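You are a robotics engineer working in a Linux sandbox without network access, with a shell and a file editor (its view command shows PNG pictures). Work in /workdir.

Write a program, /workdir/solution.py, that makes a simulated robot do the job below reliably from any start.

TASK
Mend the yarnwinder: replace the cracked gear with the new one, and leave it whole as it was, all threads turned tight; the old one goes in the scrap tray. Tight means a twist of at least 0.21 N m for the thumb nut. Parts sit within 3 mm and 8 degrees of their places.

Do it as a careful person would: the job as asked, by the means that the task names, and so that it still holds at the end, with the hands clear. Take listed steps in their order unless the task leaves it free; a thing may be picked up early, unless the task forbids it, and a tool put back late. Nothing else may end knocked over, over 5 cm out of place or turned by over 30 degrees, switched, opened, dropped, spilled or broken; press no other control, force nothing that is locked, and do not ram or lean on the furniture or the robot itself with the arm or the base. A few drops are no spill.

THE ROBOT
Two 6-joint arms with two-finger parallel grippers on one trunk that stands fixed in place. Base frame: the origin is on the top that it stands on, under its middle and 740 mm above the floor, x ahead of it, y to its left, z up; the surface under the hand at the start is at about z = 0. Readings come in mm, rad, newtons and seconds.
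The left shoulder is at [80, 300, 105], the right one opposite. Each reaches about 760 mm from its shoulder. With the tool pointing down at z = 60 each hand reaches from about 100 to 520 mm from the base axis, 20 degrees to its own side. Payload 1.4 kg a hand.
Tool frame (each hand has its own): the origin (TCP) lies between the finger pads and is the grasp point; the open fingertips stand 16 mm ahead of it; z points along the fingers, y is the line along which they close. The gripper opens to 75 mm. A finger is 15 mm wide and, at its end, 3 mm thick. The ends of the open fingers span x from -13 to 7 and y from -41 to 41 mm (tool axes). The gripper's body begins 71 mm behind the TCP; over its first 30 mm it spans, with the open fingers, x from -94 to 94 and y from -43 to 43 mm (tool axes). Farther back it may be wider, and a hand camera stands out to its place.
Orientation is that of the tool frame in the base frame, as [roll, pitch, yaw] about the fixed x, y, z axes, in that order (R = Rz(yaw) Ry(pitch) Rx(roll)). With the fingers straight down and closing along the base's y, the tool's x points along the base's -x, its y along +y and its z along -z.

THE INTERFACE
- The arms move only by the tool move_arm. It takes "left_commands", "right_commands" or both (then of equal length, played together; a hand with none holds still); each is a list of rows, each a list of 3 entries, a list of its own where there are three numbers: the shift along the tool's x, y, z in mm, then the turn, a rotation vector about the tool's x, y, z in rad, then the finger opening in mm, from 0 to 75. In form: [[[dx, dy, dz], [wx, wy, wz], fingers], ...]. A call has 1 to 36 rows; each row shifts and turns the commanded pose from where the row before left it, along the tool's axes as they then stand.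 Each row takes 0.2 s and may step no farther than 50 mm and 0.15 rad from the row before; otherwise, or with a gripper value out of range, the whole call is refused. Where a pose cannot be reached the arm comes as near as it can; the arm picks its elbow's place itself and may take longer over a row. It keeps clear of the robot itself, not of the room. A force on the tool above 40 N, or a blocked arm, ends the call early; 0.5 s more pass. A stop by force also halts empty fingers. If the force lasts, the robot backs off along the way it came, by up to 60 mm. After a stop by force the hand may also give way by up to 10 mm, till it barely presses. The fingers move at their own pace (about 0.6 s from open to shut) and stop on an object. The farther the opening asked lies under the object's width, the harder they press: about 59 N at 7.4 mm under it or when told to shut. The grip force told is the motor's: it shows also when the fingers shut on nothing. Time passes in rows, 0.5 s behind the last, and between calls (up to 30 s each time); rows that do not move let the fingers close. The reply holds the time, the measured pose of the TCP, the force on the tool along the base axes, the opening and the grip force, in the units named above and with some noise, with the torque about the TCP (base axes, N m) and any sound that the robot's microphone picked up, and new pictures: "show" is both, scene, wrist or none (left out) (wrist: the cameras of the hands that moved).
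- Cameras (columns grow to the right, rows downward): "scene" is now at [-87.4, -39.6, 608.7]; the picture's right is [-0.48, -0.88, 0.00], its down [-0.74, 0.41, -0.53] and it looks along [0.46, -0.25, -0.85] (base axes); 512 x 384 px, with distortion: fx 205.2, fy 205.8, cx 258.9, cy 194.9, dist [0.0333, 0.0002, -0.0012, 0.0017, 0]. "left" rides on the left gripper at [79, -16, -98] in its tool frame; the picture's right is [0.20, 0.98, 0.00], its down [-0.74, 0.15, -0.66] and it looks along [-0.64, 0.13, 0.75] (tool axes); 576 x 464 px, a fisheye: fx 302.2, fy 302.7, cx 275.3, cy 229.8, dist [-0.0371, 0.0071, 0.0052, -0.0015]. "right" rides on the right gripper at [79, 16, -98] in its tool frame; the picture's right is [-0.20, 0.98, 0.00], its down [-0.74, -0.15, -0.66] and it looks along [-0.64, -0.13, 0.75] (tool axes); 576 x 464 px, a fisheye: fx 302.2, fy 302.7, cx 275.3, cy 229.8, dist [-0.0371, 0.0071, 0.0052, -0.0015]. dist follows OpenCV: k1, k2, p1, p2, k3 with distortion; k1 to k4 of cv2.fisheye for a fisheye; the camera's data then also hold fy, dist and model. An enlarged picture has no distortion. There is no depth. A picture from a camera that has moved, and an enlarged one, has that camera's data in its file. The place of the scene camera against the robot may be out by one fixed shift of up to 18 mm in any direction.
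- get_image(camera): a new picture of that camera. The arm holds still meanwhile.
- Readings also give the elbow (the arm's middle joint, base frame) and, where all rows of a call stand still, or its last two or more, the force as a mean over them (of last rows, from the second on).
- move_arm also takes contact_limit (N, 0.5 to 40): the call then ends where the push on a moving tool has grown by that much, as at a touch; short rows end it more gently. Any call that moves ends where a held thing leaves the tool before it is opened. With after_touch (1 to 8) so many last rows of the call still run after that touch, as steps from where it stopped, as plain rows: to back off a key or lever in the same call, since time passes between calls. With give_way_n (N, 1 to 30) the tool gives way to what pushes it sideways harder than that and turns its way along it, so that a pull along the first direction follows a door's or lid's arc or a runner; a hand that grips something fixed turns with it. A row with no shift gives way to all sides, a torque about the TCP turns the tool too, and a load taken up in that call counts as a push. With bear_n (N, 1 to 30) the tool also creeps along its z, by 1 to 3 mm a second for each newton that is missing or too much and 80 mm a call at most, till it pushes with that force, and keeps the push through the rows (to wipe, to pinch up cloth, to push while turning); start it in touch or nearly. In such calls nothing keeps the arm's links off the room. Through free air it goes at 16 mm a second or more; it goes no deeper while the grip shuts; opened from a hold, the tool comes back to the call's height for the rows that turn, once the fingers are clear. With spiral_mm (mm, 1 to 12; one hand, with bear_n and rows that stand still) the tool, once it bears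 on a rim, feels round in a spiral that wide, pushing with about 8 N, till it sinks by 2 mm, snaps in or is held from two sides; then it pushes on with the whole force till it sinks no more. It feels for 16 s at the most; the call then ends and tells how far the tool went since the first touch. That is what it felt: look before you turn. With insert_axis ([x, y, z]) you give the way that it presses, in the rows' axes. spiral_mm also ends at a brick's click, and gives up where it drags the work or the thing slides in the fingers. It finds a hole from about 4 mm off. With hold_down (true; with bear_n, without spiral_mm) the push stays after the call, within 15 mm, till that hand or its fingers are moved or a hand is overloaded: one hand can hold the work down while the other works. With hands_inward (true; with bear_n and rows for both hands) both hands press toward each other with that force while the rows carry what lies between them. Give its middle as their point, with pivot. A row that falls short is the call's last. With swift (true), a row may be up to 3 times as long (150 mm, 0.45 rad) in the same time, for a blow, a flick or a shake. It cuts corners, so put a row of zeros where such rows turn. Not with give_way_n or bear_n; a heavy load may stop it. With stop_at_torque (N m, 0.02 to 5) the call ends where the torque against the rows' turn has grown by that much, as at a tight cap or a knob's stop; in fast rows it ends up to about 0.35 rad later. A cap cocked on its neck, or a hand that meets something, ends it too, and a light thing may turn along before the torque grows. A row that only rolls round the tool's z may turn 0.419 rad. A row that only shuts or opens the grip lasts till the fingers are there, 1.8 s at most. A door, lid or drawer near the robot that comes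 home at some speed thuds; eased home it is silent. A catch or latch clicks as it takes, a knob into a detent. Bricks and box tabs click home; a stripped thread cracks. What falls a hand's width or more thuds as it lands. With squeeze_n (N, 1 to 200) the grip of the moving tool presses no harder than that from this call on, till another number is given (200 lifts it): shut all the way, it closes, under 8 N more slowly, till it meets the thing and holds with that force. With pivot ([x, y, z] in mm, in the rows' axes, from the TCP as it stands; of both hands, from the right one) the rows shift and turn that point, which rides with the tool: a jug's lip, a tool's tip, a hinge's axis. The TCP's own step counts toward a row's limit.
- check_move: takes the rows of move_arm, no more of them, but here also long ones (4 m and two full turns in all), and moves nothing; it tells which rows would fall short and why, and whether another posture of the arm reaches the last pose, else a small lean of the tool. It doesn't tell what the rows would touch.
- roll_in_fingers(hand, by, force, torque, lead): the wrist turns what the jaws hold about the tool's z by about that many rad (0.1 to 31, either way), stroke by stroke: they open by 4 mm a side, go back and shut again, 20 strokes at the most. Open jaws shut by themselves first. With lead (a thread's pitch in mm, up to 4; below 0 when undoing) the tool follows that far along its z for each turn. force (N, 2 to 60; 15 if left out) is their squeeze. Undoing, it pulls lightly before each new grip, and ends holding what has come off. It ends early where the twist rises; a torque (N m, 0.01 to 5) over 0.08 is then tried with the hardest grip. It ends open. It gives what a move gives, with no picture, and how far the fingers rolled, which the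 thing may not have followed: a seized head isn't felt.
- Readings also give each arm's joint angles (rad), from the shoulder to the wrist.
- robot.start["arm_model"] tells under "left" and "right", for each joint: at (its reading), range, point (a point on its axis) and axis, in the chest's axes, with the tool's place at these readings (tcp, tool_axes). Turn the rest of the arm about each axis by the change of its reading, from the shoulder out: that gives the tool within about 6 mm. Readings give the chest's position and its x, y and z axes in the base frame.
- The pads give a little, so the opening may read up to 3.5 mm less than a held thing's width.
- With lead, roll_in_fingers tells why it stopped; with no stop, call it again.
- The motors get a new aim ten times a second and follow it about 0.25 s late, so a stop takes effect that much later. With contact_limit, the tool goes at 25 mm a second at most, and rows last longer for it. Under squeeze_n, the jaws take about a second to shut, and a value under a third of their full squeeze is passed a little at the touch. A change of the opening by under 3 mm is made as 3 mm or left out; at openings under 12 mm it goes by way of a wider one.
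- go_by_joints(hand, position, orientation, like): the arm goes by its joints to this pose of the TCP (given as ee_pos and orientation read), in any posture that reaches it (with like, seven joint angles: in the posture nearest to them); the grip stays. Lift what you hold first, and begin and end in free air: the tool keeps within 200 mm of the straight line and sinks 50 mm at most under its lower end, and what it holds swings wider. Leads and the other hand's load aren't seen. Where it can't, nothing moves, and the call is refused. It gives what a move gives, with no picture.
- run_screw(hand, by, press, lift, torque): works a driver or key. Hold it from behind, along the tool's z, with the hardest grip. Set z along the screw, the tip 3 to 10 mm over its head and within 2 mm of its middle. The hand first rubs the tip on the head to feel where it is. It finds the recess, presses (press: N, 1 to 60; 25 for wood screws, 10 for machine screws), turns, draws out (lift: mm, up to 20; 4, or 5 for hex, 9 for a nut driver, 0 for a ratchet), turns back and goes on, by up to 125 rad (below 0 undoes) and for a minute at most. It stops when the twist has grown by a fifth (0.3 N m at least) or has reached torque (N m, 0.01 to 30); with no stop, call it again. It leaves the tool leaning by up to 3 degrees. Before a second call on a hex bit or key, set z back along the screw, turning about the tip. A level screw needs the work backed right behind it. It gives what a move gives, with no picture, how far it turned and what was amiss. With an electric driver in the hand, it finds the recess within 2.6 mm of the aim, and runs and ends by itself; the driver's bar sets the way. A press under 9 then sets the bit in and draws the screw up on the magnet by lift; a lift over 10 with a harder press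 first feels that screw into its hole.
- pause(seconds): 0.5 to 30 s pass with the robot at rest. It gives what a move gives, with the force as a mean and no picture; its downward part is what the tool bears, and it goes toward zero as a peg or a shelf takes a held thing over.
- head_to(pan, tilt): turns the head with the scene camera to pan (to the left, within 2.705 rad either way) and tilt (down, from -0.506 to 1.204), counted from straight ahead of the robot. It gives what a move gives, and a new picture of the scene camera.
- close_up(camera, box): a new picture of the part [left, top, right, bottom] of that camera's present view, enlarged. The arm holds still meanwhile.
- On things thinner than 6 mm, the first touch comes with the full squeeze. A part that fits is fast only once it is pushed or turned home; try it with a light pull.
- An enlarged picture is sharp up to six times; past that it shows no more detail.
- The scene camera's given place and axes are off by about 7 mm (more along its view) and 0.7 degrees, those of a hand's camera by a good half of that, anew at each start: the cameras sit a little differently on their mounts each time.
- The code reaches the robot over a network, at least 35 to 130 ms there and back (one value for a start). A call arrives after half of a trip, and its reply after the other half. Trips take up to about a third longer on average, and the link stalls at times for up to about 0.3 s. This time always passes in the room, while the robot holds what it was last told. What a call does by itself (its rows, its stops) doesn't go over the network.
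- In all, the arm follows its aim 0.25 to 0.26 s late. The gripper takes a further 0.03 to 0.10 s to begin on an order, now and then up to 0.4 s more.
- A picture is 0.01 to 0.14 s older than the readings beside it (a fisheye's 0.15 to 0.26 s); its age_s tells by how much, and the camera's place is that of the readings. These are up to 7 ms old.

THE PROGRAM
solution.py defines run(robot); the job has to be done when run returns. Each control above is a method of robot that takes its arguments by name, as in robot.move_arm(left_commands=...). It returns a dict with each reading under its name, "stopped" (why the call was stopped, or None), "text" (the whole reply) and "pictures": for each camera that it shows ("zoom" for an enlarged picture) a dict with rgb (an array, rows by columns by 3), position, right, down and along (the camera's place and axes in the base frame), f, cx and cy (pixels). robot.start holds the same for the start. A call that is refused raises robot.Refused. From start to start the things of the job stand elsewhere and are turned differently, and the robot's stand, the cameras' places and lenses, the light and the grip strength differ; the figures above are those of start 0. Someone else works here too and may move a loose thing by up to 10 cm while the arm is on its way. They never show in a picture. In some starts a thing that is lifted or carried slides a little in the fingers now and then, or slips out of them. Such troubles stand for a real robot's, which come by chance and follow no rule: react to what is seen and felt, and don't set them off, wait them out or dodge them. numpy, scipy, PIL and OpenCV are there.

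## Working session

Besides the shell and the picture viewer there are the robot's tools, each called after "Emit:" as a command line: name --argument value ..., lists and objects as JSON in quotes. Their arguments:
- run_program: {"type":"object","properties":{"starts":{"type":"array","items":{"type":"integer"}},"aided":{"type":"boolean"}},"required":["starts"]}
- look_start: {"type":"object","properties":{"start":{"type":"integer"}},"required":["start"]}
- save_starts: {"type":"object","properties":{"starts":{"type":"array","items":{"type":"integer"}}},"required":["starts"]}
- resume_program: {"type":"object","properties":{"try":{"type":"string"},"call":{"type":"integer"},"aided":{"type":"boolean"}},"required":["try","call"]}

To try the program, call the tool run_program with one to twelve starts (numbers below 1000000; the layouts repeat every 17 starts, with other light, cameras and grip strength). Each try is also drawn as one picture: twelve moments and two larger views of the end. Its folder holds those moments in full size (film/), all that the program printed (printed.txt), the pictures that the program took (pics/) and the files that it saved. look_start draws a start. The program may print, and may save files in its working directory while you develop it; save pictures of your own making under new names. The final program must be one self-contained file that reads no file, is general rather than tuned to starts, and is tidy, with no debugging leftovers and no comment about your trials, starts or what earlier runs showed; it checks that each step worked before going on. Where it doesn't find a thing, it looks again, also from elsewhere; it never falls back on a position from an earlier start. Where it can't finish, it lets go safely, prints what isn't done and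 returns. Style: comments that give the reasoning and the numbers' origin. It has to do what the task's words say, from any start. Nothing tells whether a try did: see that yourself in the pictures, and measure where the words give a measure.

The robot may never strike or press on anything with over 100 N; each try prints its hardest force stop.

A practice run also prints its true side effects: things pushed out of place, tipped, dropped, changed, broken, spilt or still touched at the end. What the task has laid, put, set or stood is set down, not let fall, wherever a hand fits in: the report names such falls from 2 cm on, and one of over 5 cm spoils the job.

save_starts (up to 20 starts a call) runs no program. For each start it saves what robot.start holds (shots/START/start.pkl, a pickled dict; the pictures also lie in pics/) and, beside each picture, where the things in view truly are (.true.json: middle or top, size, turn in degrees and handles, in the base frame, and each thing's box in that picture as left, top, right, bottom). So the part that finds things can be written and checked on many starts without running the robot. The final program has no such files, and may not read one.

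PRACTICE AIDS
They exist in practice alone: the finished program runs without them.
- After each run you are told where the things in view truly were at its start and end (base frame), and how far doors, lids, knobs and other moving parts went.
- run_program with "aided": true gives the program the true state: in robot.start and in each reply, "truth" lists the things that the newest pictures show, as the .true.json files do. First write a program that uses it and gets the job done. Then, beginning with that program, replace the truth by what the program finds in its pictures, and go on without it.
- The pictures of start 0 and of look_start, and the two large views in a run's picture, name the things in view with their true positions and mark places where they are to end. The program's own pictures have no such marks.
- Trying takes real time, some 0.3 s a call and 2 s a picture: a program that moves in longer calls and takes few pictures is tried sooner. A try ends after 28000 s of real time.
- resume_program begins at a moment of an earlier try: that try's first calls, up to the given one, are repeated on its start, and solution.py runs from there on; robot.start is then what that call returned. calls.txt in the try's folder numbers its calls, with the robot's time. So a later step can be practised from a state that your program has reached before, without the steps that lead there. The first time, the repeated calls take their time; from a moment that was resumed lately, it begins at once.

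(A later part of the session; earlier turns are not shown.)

View /workdir/work/m1.png

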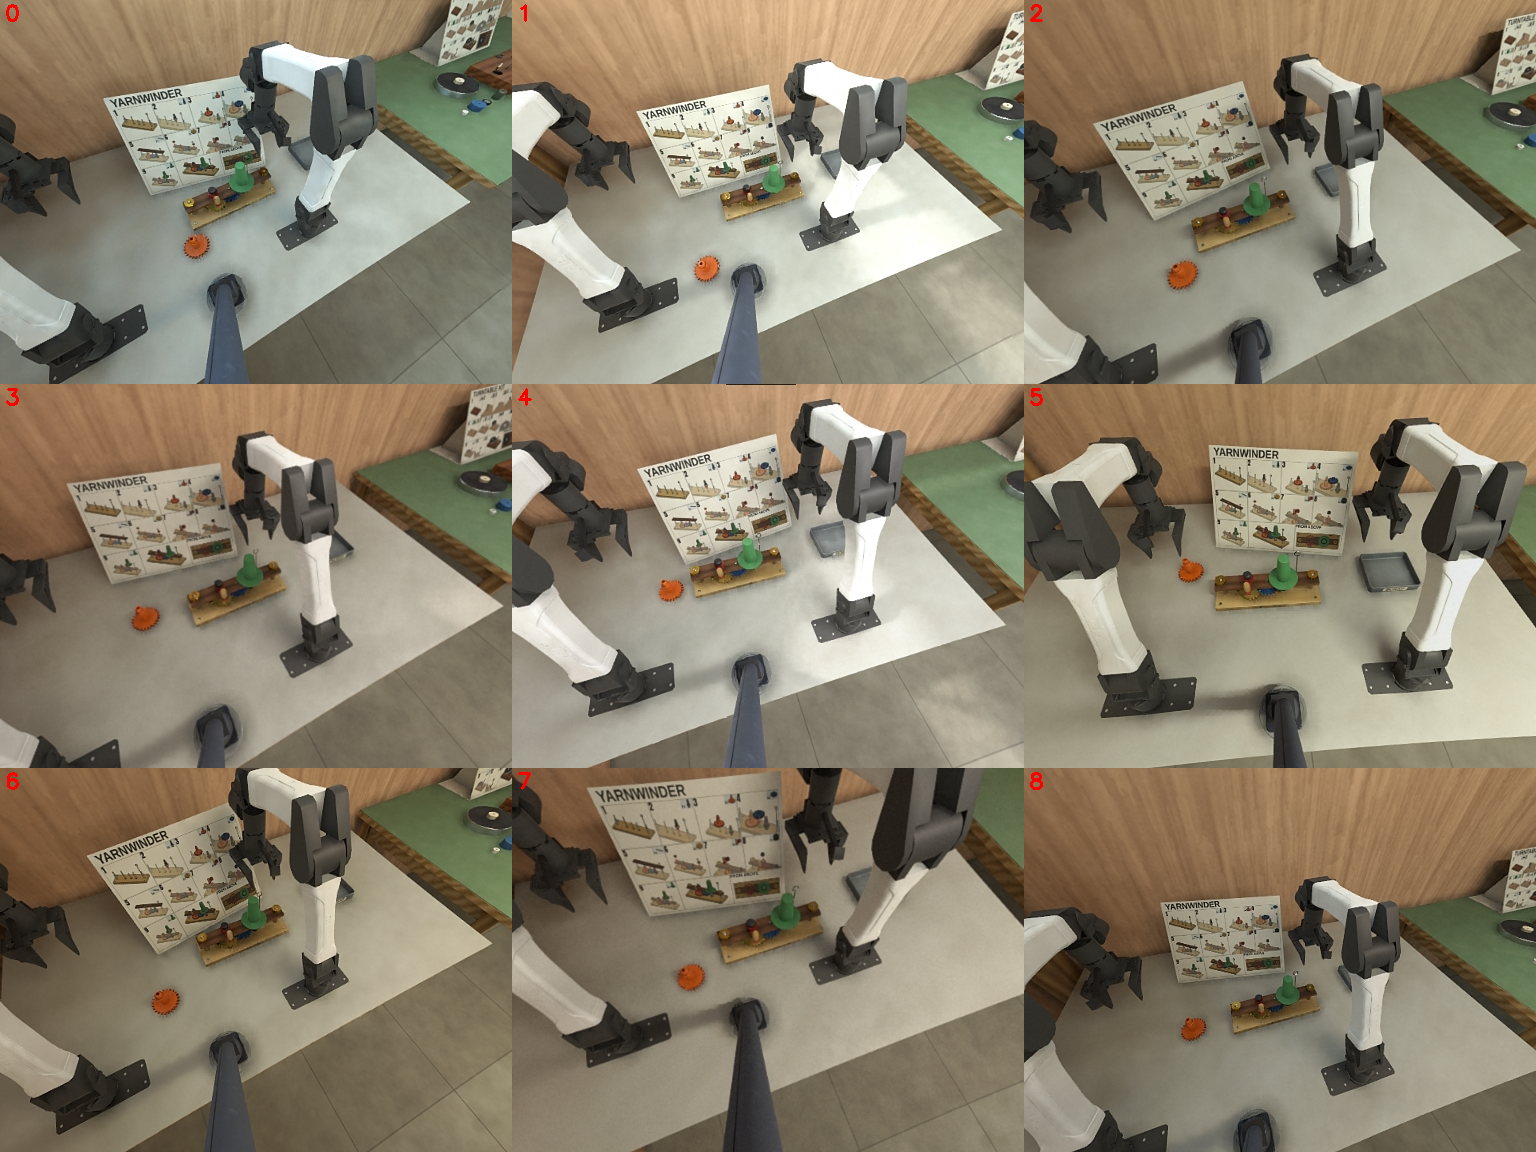

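View /workdir/work/m2.png

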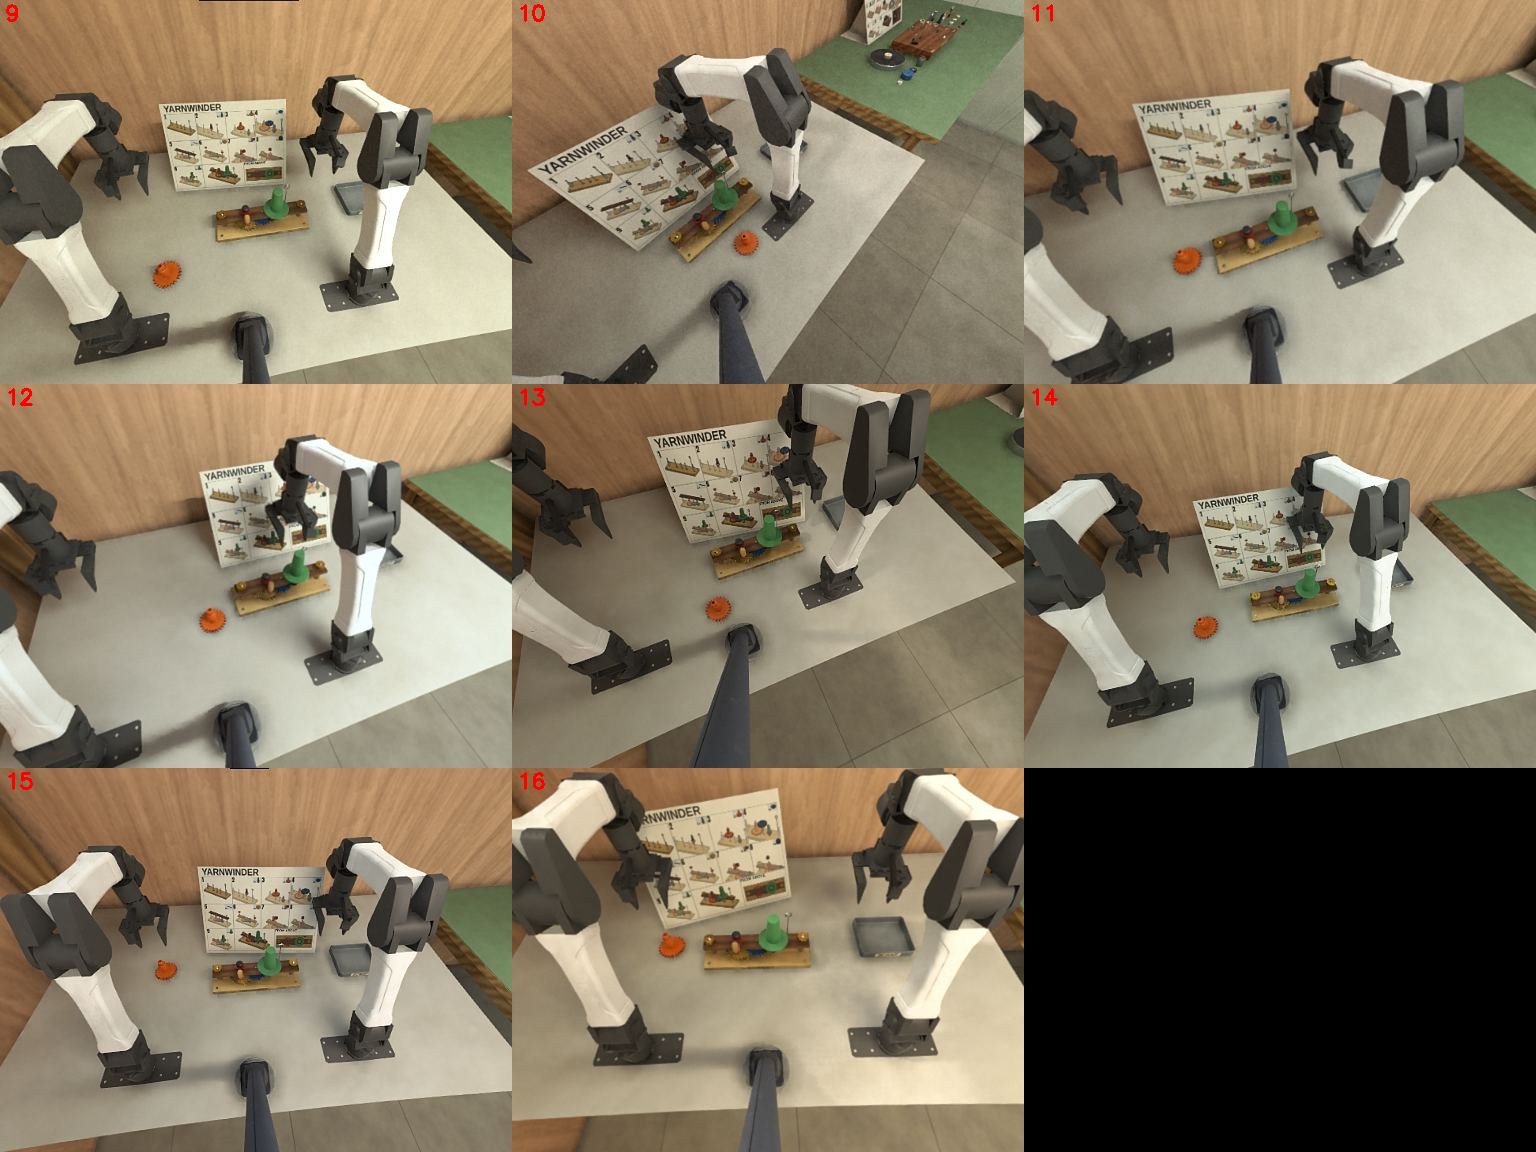

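```bash
cd /workdir; cat > solution.py <<'EOF'
import numpy as np
def run(robot):
    for box in ([185,50,345,180],[195,65,275,125],[260,65,340,125],[195,100,275,160],[260,100,340,160],[200,125,280,185],[260,125,340,185],[180,140,320,245],[185,165,265,230],[240,160,320,230],[145,165,190,205],[330,160,410,220]):
        r=robot.close_up(camera='scene',box=box)
        p=r['pictures']['zoom']
        print({k:(v.shape if k=='rgb' else v) for k,v in p.items()})
    print(r['text'])
    print(r.keys())
    print([m for m in dir(robot) if not m.startswith('_')])
EOF
```

```text
(no output)
```

Emit:
run_program --starts '[5]' --aided true

```text
start 5: the program ran to its end; ended at 2 s after 12 calls; force stops 0; side effects: none; picture: runs/003_start5/film.png
truly, at the start (base frame, mm): new gear middle [411.0, 258.0, 32.0], turned 11.0 degrees; double gear middle [320.0, 20.0, 38.0], turned -90.0 degrees; bridge bar middle [320.0, 20.0, 62.0], turned -90.0 degrees; crank middle [303.0, 72.0, 91.0], turned -90.0 degrees; yarn cone middle [320.0, -25.0, 112.0], turned -90.0 degrees; thumb nut middle [320.0, 145.0, 74.0], turned -90.0 degrees; thumb nut middle [320.0, -105.0, 74.0], turned -90.0 degrees; axle cap middle [320.0, 72.0, 93.0], turned -90.0 degrees; cracked gear middle [320.0, 72.0, 52.0], turned -90.0 degrees; scrap top [360.0, -350.0, 4.0], turned -90.0 degrees; scrap tray middle [360.0, -350.0, 14.0], turned -90.0 degrees; leaflet middle [570.0, -36.0, 133.0], turned -100.0 degrees
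truly, at the end (base frame, mm): new gear middle [411.0, 258.0, 32.0], turned 11.0 degrees; double gear middle [320.0, 20.0, 38.0], turned -90.0 degrees; bridge bar middle [320.0, 20.0, 62.0], turned -90.0 degrees; crank middle [303.0, 72.0, 91.0], turned -90.0 degrees; yarn cone middle [320.0, -25.0, 112.0], turned -90.0 degrees; thumb nut middle [320.0, 145.0, 74.0], turned -90.0 degrees; thumb nut middle [320.0, -105.0, 74.0], turned -90.0 degrees; axle cap middle [320.0, 72.0, 93.0], turned -90.0 degrees; cracked gear middle [320.0, 72.0, 52.0], turned -90.0 degrees; scrap top [360.0, -350.0, 4.0], turned -90.0 degrees; scrap tray middle [360.0, -350.0, 14.0], turned -90.0 degrees; leaflet middle [570.0, -36.0, 133.0], turned -100.0 degrees
': 827.7, 'age_s': 0.032, 'rgb': (384, 512, 3)}
{'position': array([-73. ,  -6.8, 613.4]), 'right': array([-0.0782, -0.9969,  0.    ]), 'down': array([-0.8151,  0.064 , -0.5758]), 'along': array([ 0.5741, -0.045 , -0.8176]), 'f': 1571.6, 'cx': 408.7, 'cy': 604.2, 'age_s': 0.029, 'rgb': (384, 512, 3)}
{'position': array([-73. ,  -6.8, 613.4]), 'right': array([-0.0782, -0.9969,  0.    ]), 'down': array([-0.8151,  0.064 , -0.5758]), 'along': array([ 0.5741, -0.045 , -0.8176]), 'f': 1577.9, 'cx': -6.7, 'cy': 605.7, 'age_s': 0.035, 'rgb': (384, 512, 3)}
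{'position': array([-73. ,  -6.8, 613.4]), 'right': array([-0.0782, -0.9969,  0.    ]), 'down': array([-0.8151,  0.064 , -0.5758]), 'along': array([ 0.5741, -0.045 , -0.8176]), 'f': 1570.1, 'cx': 376.8, 'cy': 445.6, 'age_s': 0.042, 'rgb': (384, 512, 3)}
{'position': array([-73. ,  -6.8, 613.4]), 'right': array([-0.0782, -0.9969,  0.    ]), 'down': array([-0.8151,  0.064 , -0.5758]), 'along': array([ 0.5741, -0.045 , -0.8176]), 'f': 1576.3, 'cx': -6.7, 'cy': 446.4, 'age_s': 0.024, 'rgb': (384, 512, 3)}
{'position': array([-73. ,  -6.8, 613.4]), 'right': array([-0.0782, -0.9969,  0.    ]), 'down': array([-0.8151,  0.064 , -0.5758]), 'along': array([ 0.5741, -0.045 , -0.8176]), 'f': 898.7, 'cx': 288.6, 'cy': 200.5, 'age_s': 0.021, 'rgb': (384, 512, 3)}
{'position': array([-73. ,  -6.8, 613.4]), 'right': array([-0.0782, -0.9969,  0.    ]), 'down': array([-0.8151,  0.064 , -0.5758]), 'along': array([ 0.5741, -0.045 , -0.8176]), 'f': 1454.6, 'cx': 456.6, 'cy': 176.4, 'age_s': 0.037, 'rgb': (384, 512, 3)}
{'position': array([-73. ,  -6.8, 613.4]), 'right': array([-0.0782, -0.9969,  0.    ]), 'down': array([-0.8151,  0.064 , -0.5758]), 'along': array([ 0.5741, -0.045 , -0.8176]), 'f': 1350.4, 'cx': 140.1, 'cy': 191.3, 'age_s': 0.02, 'rgb': (384, 512, 3)}
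{'position': array([-73. ,  -6.8, 613.4]), 'right': array([-0.0782, -0.9969,  0.    ]), 'down': array([-0.8151,  0.064 , -0.5758]), 'along': array([ 0.5741, -0.045 , -0.8176]), 'f': 2364.5, 'cx': 1134.1, 'cy': 286.8, 'age_s': 0.037, 'rgb': (384, 512, 3)}
{'position': array([-73. ,  -6.8, 613.4]), 'right': array([-0.0782, -0.9969,  0.    ]), 'down': array([-0.8151,  0.064 , -0.5758]), 'along': array([ 0.5741, -0.045 , -0.8176]), 'f': 1580.5, 'cx': -451.8, 'cy': 222.9, 'age_s': 0.043, 'rgb': (384, 512, 3)}
6.45 times; it has an f, cx and cy of its own
dict_keys(['stopped', 'text', '6.45 times; it has an f, cx and cy of its own', 'truth', 'pictures'])
['Refused', 'start']
```

```bash
cd /workdir; ls runs/003_start5 runs/003_start5/pics; cat > work/mont.py <<'EOF'
import sys,cv2,numpy as np,os
def mont(files,out,cols=3,scale=1.0,label=True):
    ims=[]
    for f in files:
        im=cv2.imread(f) if isinstance(f,str) else f
        if scale!=1: im=cv2.resize(im,None,fx=scale,fy=scale,interpolation=cv2.INTER_AREA if scale<1 else cv2.INTER_CUBIC)
        im=im.copy()
        if label and isinstance(f,str): cv2.putText(im,os.path.basename(f)[:-4],(4,14),0,0.45,(0,0,255),1)
        ims.append(im)
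    H=max(i.shape[0] for i in ims);W=max(i.shape[1] for i in ims)
    rows=(len(ims)+cols-1)//cols
    M=np.zeros((rows*H,cols*W,3),np.uint8)
    for k,i in enumerate(ims):
        M[k//cols*H:k//cols*H+i.shape[0],k%cols*W:k%cols*W+i.shape[1]]=i
    cv2.imwrite(out,M)
if __name__=='__main__':
    mont(sys.argv[4:],sys.argv[1],int(sys.argv[2]),float(sys.argv[3]))
EOF
python3 work/mont.py work/a.png 2 1.4 $(ls runs/003_start5/pics/*zoom*.png | sed -n 2,7p); python3 work/mont.py work/b.png 2 1.4 $(ls runs/003_start5/pics/*zoom*.png | sed -n '1p;8,12p')
```

```text
runs/003_start5:
calls.txt
film
film.png
pics
printed.txt
solution.py

runs/003_start5/pics:
000_left.json
000_left.png
000_right.json
000_right.png
000_scene.json
000_scene.png
001_zoom.json
001_zoom.png
002_zoom.json
002_zoom.png
003_zoom.json
003_zoom.png
004_zoom.json
004_zoom.png
005_zoom.json
005_zoom.png
006_zoom.json
006_zoom.png
007_zoom.json
007_zoom.png
008_zoom.json
008_zoom.png
009_zoom.json
009_zoom.png
010_zoom.json
010_zoom.png
011_zoom.json
011_zoom.png
012_zoom.json
012_zoom.png
```

View /workdir/work/a.png

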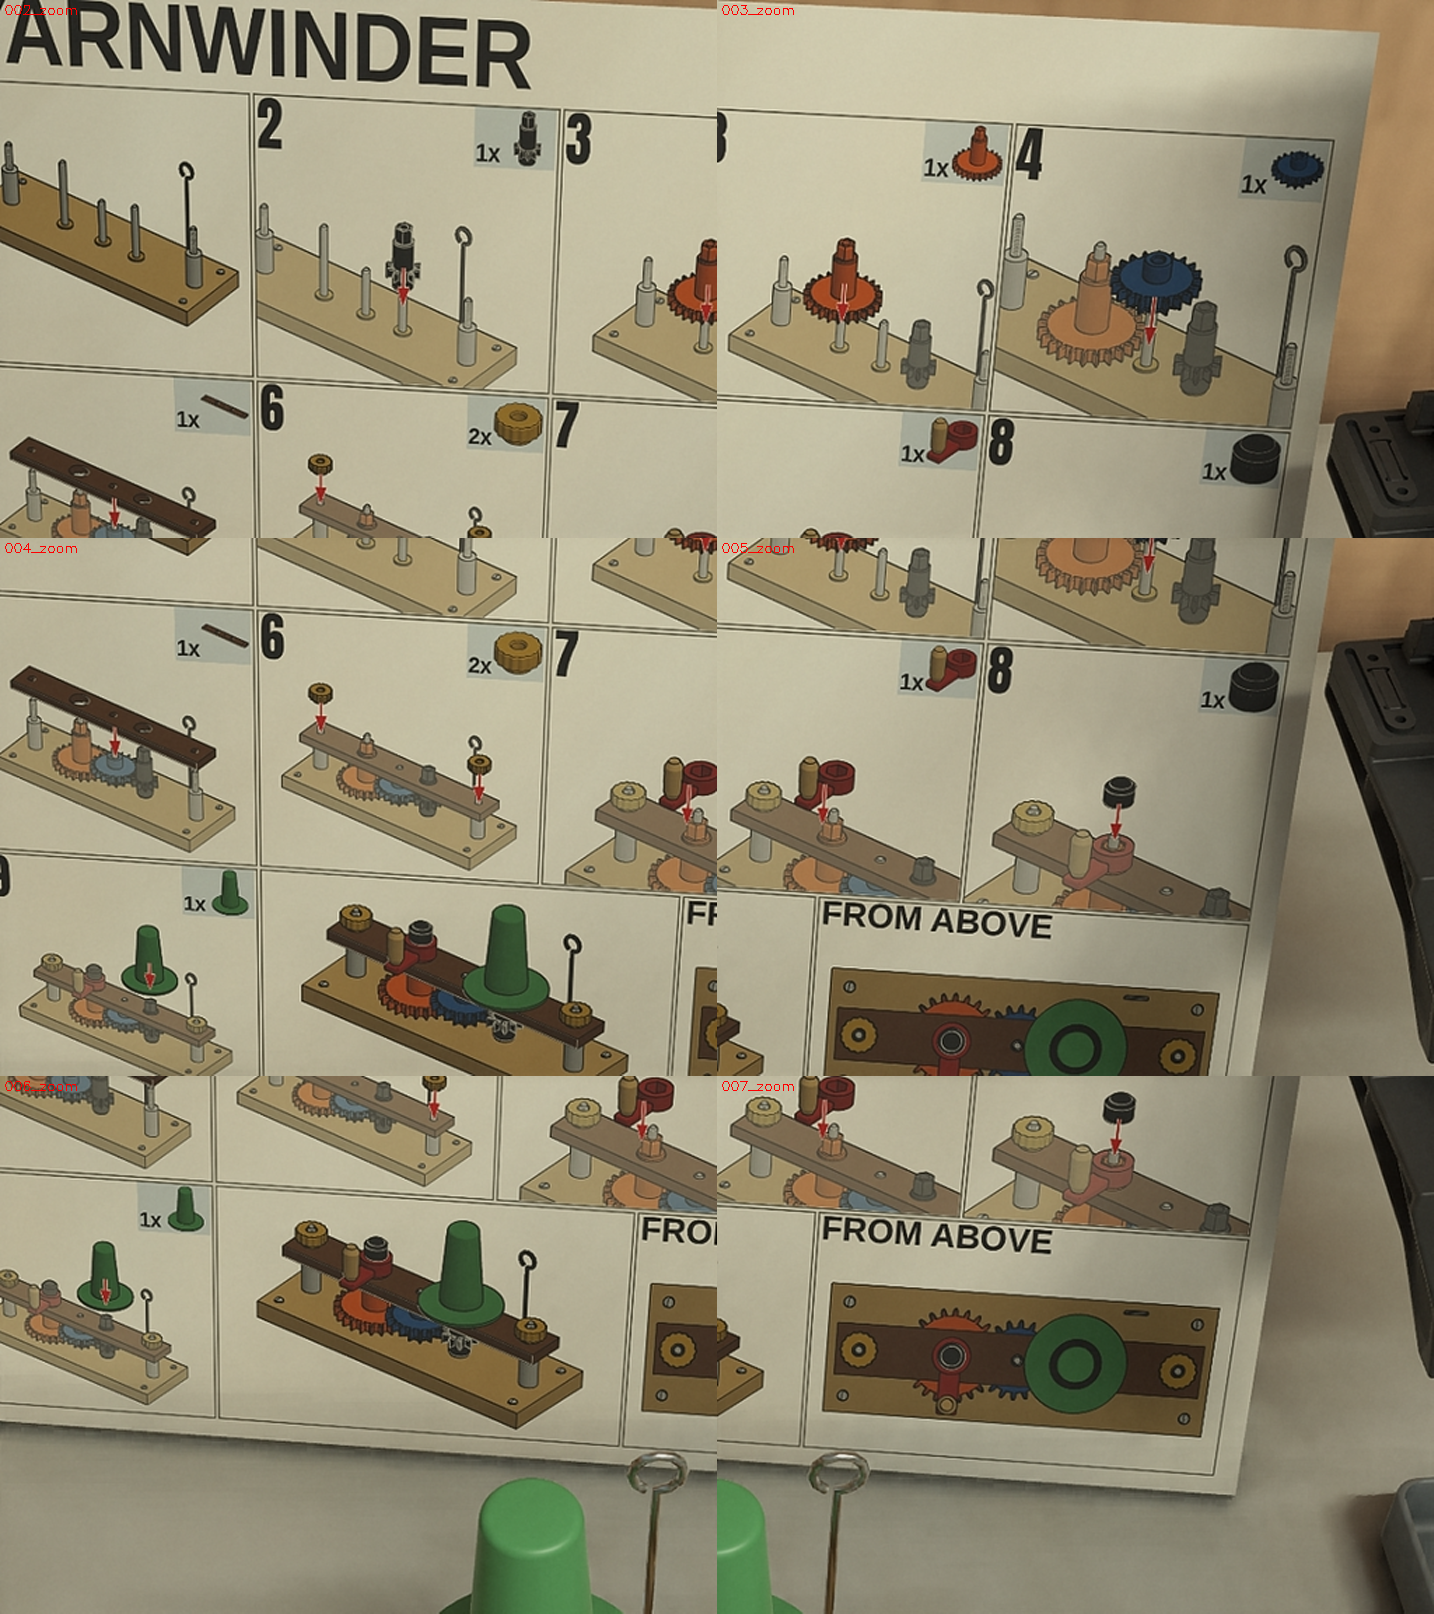

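View /workdir/work/b.png

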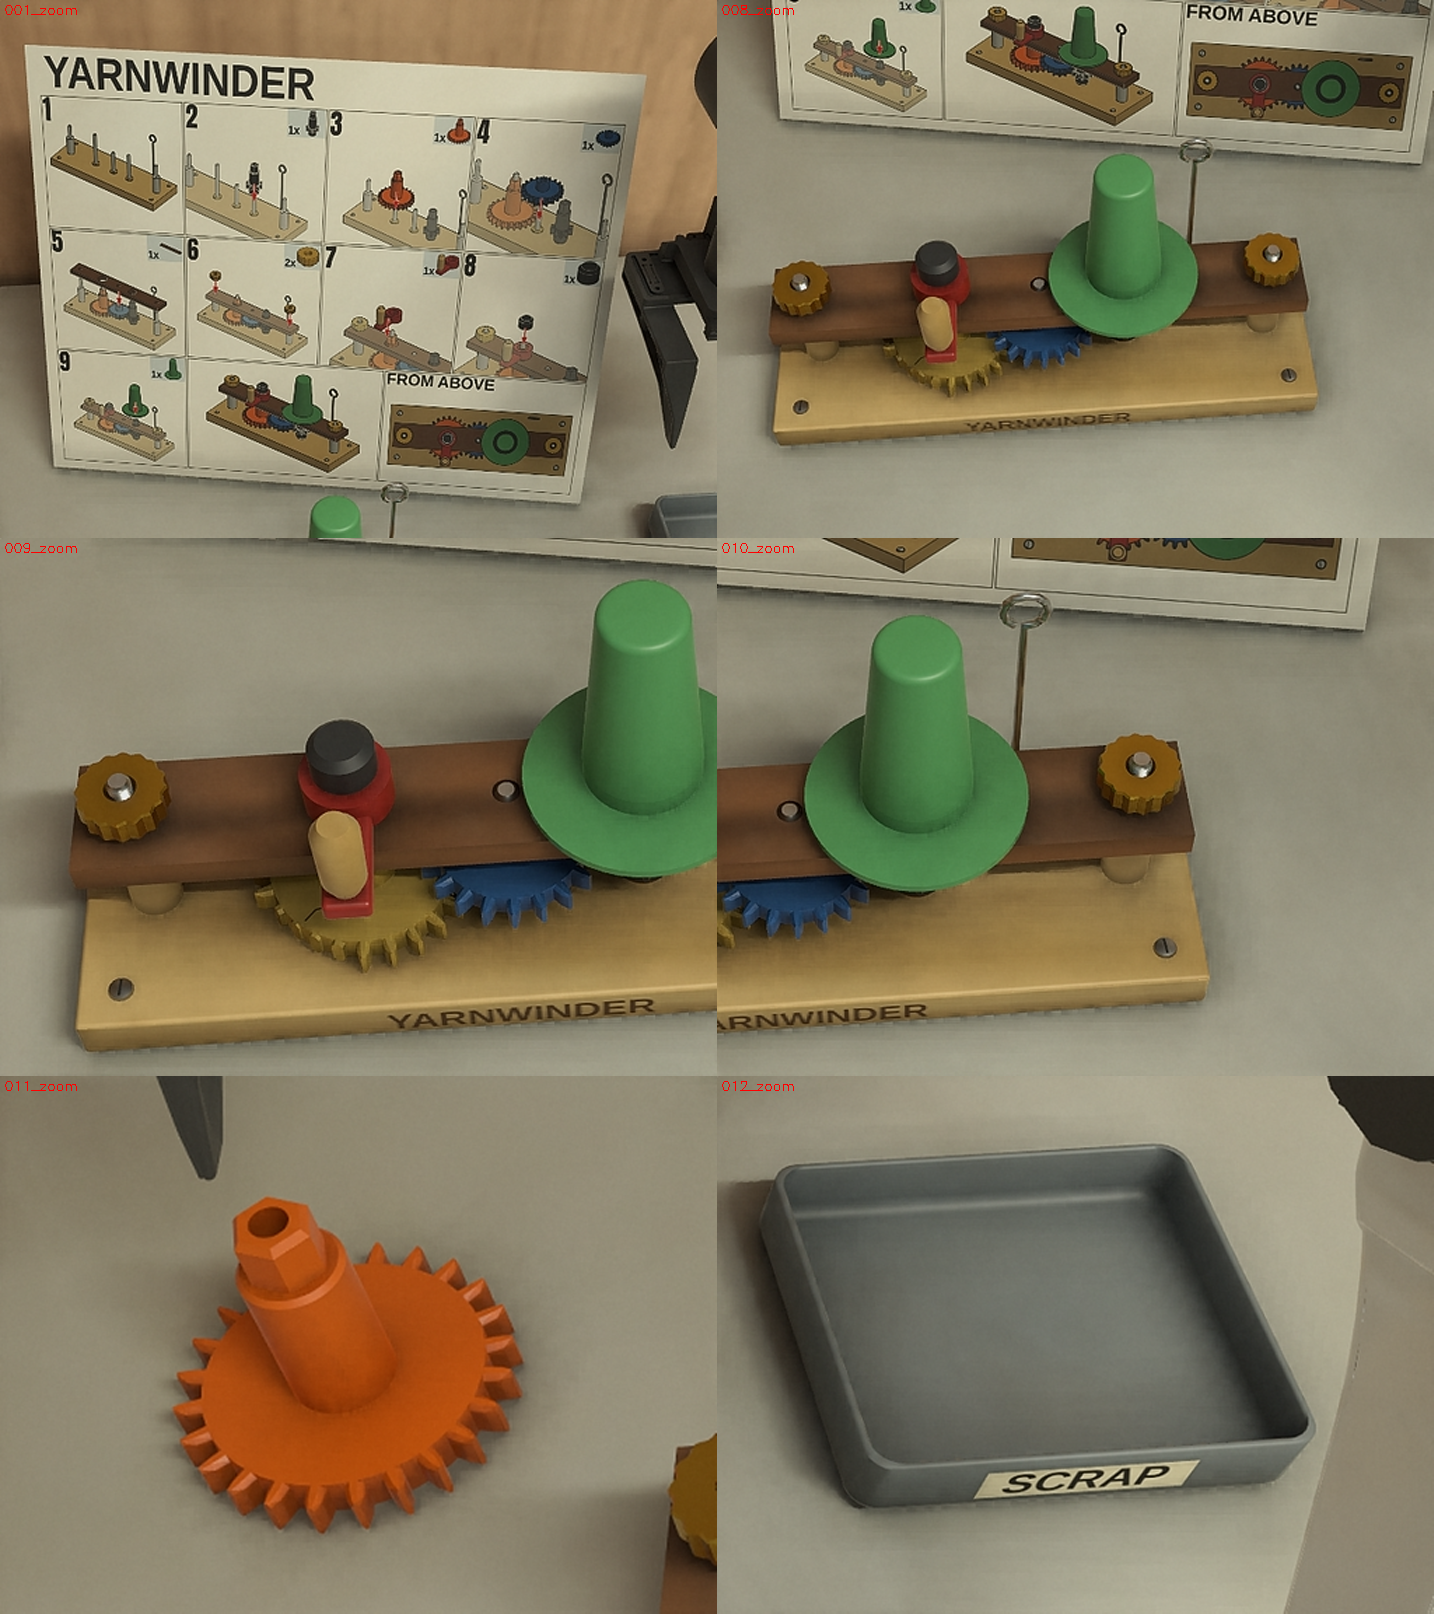

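```bash
cd /workdir
cat > work/kin.py <<'EOF'
import numpy as np,pickle
from scipy.spatial.transform import Rotation as Rot
class Kin:
    def __init__(s,start,side):
        m=start['arm_model'][side]
        keep=[0,1,3,4,5,6]
        s.keep=keep
        s.at=np.array(m['at'])[keep]; s.rng=np.array(m['range'])[keep]
        c=np.array([0,0,105.])
        s.pt=np.array(m['point'])[keep]+c; ax=np.array(m['axis'])[keep]; s.ax=ax/np.linalg.norm(ax,axis=1)[:,None]
        s.T0=np.eye(4); s.T0[:3,3]=np.array(m['tcp'])+c
        U,_,V=np.linalg.svd(np.array(m['tool_axes']).T); s.T0[:3,:3]=U@V
    def fk(s,q,jac=False):
        T=np.eye(4);P=[];A=[]
        for i in range(6):
            P.append(T[:3,:3]@s.pt[i]+T[:3,3]);A.append(T[:3,:3]@s.ax[i])
            R=Rot.from_rotvec(s.ax[i]*(q[i]-s.at[i])).as_matrix()
            E=np.eye(4);E[:3,:3]=R;E[:3,3]=s.pt[i]-R@s.pt[i]
            T=T@E
        T=T@s.T0
        if not jac: return T
        P=np.array(P);A=np.array(A)
        return T,np.vstack([np.cross(A,T[:3,3]-P).T,A.T]),P
    def ik(s,T,q):
        q=np.array(q,float)
        for it in range(60):
            F,J,_=s.fk(q,True)
            e=np.r_[T[:3,3]-F[:3,3],200*Rot.from_matrix(T[:3,:3]@F[:3,:3].T).as_rotvec()]
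            if np.linalg.norm(e)<0.01: return q
            J[3:]*=200
            d=np.linalg.solve(J.T@J+25*np.eye(6),J.T@e)
            q+=d*min(1,0.3/np.abs(d).max())
        return None
def pose(p,yaw=0,pitch=0):
    T=np.eye(4);T[:3,:3]=Rot.from_euler('z',yaw).as_matrix()@Rot.from_euler('y',-pitch).as_matrix()@np.diag([-1.,1,-1]);T[:3,3]=p;return T
if __name__=='__main__':
    st=pickle.load(open('/workdir/shots/0/start.pkl','rb'))
    k=Kin(st,'right')
    np.set_printoptions(precision=2,suppress=True,linewidth=160)
    for yaw in (0,90,-90):
      print('yaw rel',yaw)
      for r in (100,150,200,250,300,350,400,450,500):
        out=[]
        for z in (20,75,130,160,190,220):
            q=k.ik(pose([60+r,-300,z],np.radians(yaw)),k.at)
            out.append('   --  ' if q is None else '%.2f%s'%(q[3],'  *' if ((q<k.rng[:,0])|(q>k.rng[:,1])).any() else '   '))
        print(r,*out)
EOF
python3 work/kin.py
```

```text
yaw rel 0
100 1.00    1.25    1.46    1.57  * 1.68  * 1.79  *
150 0.91    1.16    1.38    1.50    1.61  * 1.73  *
200 0.88    1.12    1.34    1.46    1.58  * 1.70  *
250 0.90    1.12    1.34    1.46    1.58  * 1.71  *
300 0.95    1.16    1.38    1.50    1.63  * 1.78  *
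350 1.04    1.24    1.46    1.59  * 1.76  * 2.05  *
400 1.16    1.37    1.63  *    --      --      --  
450 1.38       --      --      --      --      --  
500    --      --      --      --      --      --  
yaw rel 90
100 1.10    1.34    1.54  * 1.65  * 1.75  * 1.85  *
150 0.97    1.22    1.44    1.55  * 1.66  * 1.77  *
200 0.90    1.15    1.37    1.49    1.60  * 1.72  *
250 0.89    1.12    1.34    1.46    1.58  * 1.70  *
300 0.91    1.13    1.34    1.46    1.59  * 1.72  *
350 0.96    1.17    1.39    1.51    1.65  * 1.80  *
400 1.05    1.26    1.48    1.62  * 1.79  *    --  
450 1.19    1.40    1.69  *    --      --      --  
500 1.44       --      --      --      --      --  
yaw rel -90
100 1.10    1.34    1.54  * 1.65  * 1.75  * 1.85  *
150 0.97    1.22    1.44    1.55  * 1.66  * 1.77  *
200 0.90    1.15    1.37    1.49    1.60  * 1.72  *
250 0.89    1.12    1.34    1.46    1.58  * 1.70  *
300 0.91    1.13    1.34    1.46    1.59  * 1.72  *
350 0.96    1.17    1.39    1.51    1.65  * 1.80  *
400 1.05    1.26    1.48    1.62  * 1.79  *    --  
450 1.19    1.40    1.69  *    --      --      --  
500 1.44       --      --      --      --      --  
```

```bash
cd /workdir; cat > work/exlib.py <<'EOF'
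import numpy as np, pickle, time
from scipy.spatial.transform import Rotation as Rot
np.set_printoptions(precision=2,suppress=True,linewidth=170)
def pose(p,yaw=0,pitch=0):
    T=np.eye(4);T[:3,:3]=Rot.from_euler('z',yaw).as_matrix()@Rot.from_euler('y',-pitch).as_matrix()@np.diag([-1.,1,-1]);T[:3,3]=p;return T
def rd(r,side):
    T=np.eye(4);T[:3,3]=r[side+'_ee_pos'];T[:3,:3]=Rot.from_euler('xyz',r[side+'_orientation']).as_matrix();return T
def diff(A,B):
    return np.r_[A[:3,3]-B[:3,3],np.degrees(Rot.from_matrix(A[:3,:3]@B[:3,:3].T).as_rotvec())]
def rows_to(A,B,w,step=30,turn=0.12):
    rv=Rot.from_matrix(A[:3,:3].T@B[:3,:3]).as_rotvec(); d=B[:3,3]-A[:3,3]
    n=int(max(1,np.ceil(np.linalg.norm(d)/step),np.ceil(np.linalg.norm(rv)/turn)))
    rows=[]
    for i in range(n):
        R=A[:3,:3]@Rot.from_rotvec(rv*i/n).as_matrix()
        rows.append([list(map(float,R.T@d/n)),list(map(float,rv/n)),float(w)])
    return rows
EOF
cat work/exlib.py > solution.py; cat >> solution.py <<'EOF'
def run(robot):
    r=robot.start; side='right'
    cmd=rd(r,side)
    def mv(rows,**k):
        nonlocal r
        r=robot.move_arm(**{side+'_commands':rows},**k)
        return rd(r,side)
    def rep(tag,T,prev):
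        print(tag,'t',r['t'],'read-cmd',diff(T,cmd),'step',diff(T,prev)[:3],'F',r[side+'_ft_force'],r['stopped'])
    T=cmd.copy()
    for i in range(3):
        p=T;T=mv([[[0,0,0],[0,0,0],75]]);rep('zero',T,p)
    print(r['text'])
    for tgt in ([300,-300,130],[250,-200,130],[250,-200,60],[350,-250,100]):
        B=pose(tgt);p=T;T=mv(rows_to(cmd,B,75));cmd=B;rep('go',T,p)
        p=T;T=mv([[[0,0,0],[0,0,0],75]]);rep('zero',T,p)
    for d in ([1,0,0],[-1,0,0],[0,1,0],[0,-1,0],[0,0,1],[0,0,-1]):
        for i in range(6):
            B=cmd.copy();B[:3,3]+=d;p=T;T=mv(rows_to(cmd,B,75));cmd=B;rep(str(d),T,p)
    print(r['text'])
    print(robot.check_move(right_commands=[[[0,0,-200],[0,0,0],75]]))
EOF
```

```text
(no output)
```

Emit:
run_program --starts '[5]'

```text
start 5: the program ran to its end; ended at 42 s after 48 calls; force stops 0; side effects: none; picture: runs/004_start5/film.png
truly, at the start (base frame, mm): new gear middle [411.0, 258.0, 32.0], turned 11.0 degrees; double gear middle [320.0, 20.0, 38.0], turned -90.0 degrees; bridge bar middle [320.0, 20.0, 62.0], turned -90.0 degrees; crank middle [303.0, 72.0, 91.0], turned -90.0 degrees; yarn cone middle [320.0, -25.0, 112.0], turned -90.0 degrees; thumb nut middle [320.0, 145.0, 74.0], turned -90.0 degrees; thumb nut middle [320.0, -105.0, 74.0], turned -90.0 degrees; axle cap middle [320.0, 72.0, 93.0], turned -90.0 degrees; cracked gear middle [320.0, 72.0, 52.0], turned -90.0 degrees; scrap top [360.0, -350.0, 4.0], turned -90.0 degrees; scrap tray middle [360.0, -350.0, 14.0], turned -90.0 degrees; leaflet middle [570.0, -36.0, 133.0], turned -100.0 degrees
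truly, at the end (base frame, mm): new gear middle [411.0, 258.0, 32.0], turned 11.0 degrees; double gear middle [320.0, 20.0, 38.0], turned -90.0 degrees; bridge bar middle [320.0, 20.0, 62.0], turned -90.0 degrees; crank middle [303.0, 72.0, 91.0], turned -90.0 degrees; yarn cone middle [320.0, -25.0, 112.0], turned -90.0 degrees; thumb nut middle [320.0, 145.0, 74.0], turned -90.0 degrees; thumb nut middle [320.0, -105.0, 74.0], turned -90.0 degrees; axle cap middle [320.0, 72.0, 93.0], turned -90.0 degrees; cracked gear middle [320.0, 72.0, 52.0], turned -90.0 degrees; scrap top [360.0, -350.0, 4.0], turned -90.0 degrees; scrap tray middle [360.0, -350.0, 14.0], turned -90.0 degrees; leaflet middle [570.0, -36.0, 133.0], turned -100.0 degrees
.6 read-cmd [-0.1   1.   -2.    0.21  0.29 -0.38] step [ 0.3 -0.2  0.6] F [-1.1, 0.1, -2.1] None
[0, 0, 1] t 34.4 read-cmd [ 0.8   1.   -1.6   0.21  0.11 -0.38] step [0.9 0.  1.4] F [-0.6, 0.1, -1.8] None
[0, 0, 1] t 35.3 read-cmd [ 0.6   1.4  -2.2   0.21  0.11 -0.26] step [-0.2  0.4  0.4] F [-0.2, 1.1, -2.6] None
[0, 0, 1] t 36.1 read-cmd [ 0.4   1.5  -2.6   0.21  0.11 -0.26] step [-0.2  0.1  0.6] F [-0.5, 0.1, -2.5] None
[0, 0, 1] t 37.0 read-cmd [ 1.1   1.8  -2.    0.21 -0.   -0.26] step [0.7 0.3 1.6] F [-1.2, 0.8, -1.5] None
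[0, 0, -1] t 37.8 read-cmd [ 1.    1.4  -0.9   0.21 -0.   -0.26] step [-0.1 -0.4  0.1] F [3.7, 0.5, 0.5] None
[0, 0, -1] t 38.6 read-cmd [ 0.5   1.2  -0.6   0.21  0.11 -0.38] step [-0.5 -0.2 -0.7] F [4.4, 1.9, 1.7] None
[0, 0, -1] t 39.5 read-cmd [-1.    1.3  -0.8   0.21  0.4  -0.32] step [-1.5  0.1 -1.2] F [4.2, 0.8, 1.5] None
[0, 0, -1] t 40.3 read-cmd [-0.9   0.5   0.    0.21  0.4  -0.38] step [ 0.1 -0.8 -0.2] F [3.0, 1.4, 1.8] None
[0, 0, -1] t 41.2 read-cmd [-1.4   0.9  -0.3   0.09  0.52 -0.38] step [-0.5  0.4 -1.3] F [3.6, 0.9, 2.3] None
[0, 0, -1] t 42.0 read-cmd [-1.4   0.9   0.4   0.09  0.46 -0.32] step [ 0.   0.  -0.3] F [4.0, 1.6, 1.4] None
t: 42.0
left_ee_pos: [399.9, 296.1, 112.5]
left_orientation: [-3.133, 0.011, -3.135]
left_ft_force: [0.0, 0.2, -0.5]
left_moment: [0.01, 0.0, -0.01]
left_width: 74.9
left_grip_force: 0.0
left_joint angles: [0.005, 0.428, 0.0, 1.353, 1.353, 1.562, 0.012]
left_elbow: [189.0, 298.9, 345.0]
right_ee_pos: [348.6, -249.1, 100.4]
right_orientation: [3.14, -0.008, 3.136]
right_ft_force: [4.0, 1.6, 1.4]
right_moment: [0.05, 0.05, -0.04]
right_width: 74.9
right_grip_force: 0.1
right_joint angles: [0.148, 0.257, 0.0, 1.634, 1.26, 1.567, 0.155]
right_elbow: [146.1, -287.2, 359.9]
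right joints allow a turn about the tool's z of: [1.92, -2.269]
chest position: [0.1, 0.1, 105.1]
chest axes: [[1.0, 0.0, 0.0], [0.0, 1.0, 0.0], [0.0, 0.0, 1.0]]
head pan, tilt: [-0.079, 0.956]
{'stopped': None, 'text': 'right hand would fall short: row 1 (row 1: joint 4 at its end (1 is at the shoulder); short by 130.0 mm and 0.0 rad; no clear posture reaches the last pose from here; it does with the tool turned by [0.0, -0.524, 0.0] rad about the base axes)', 'right hand would fall short': 'row 1 (row 1: joint 4 at its end (1 is at the shoulder); short by 130.0 mm and 0.0 rad; no clear posture reaches the last pose from here; it does with the tool turned by [0.0, -0.524, 0.0] rad about the base axes)', 'pictures': {}}
```

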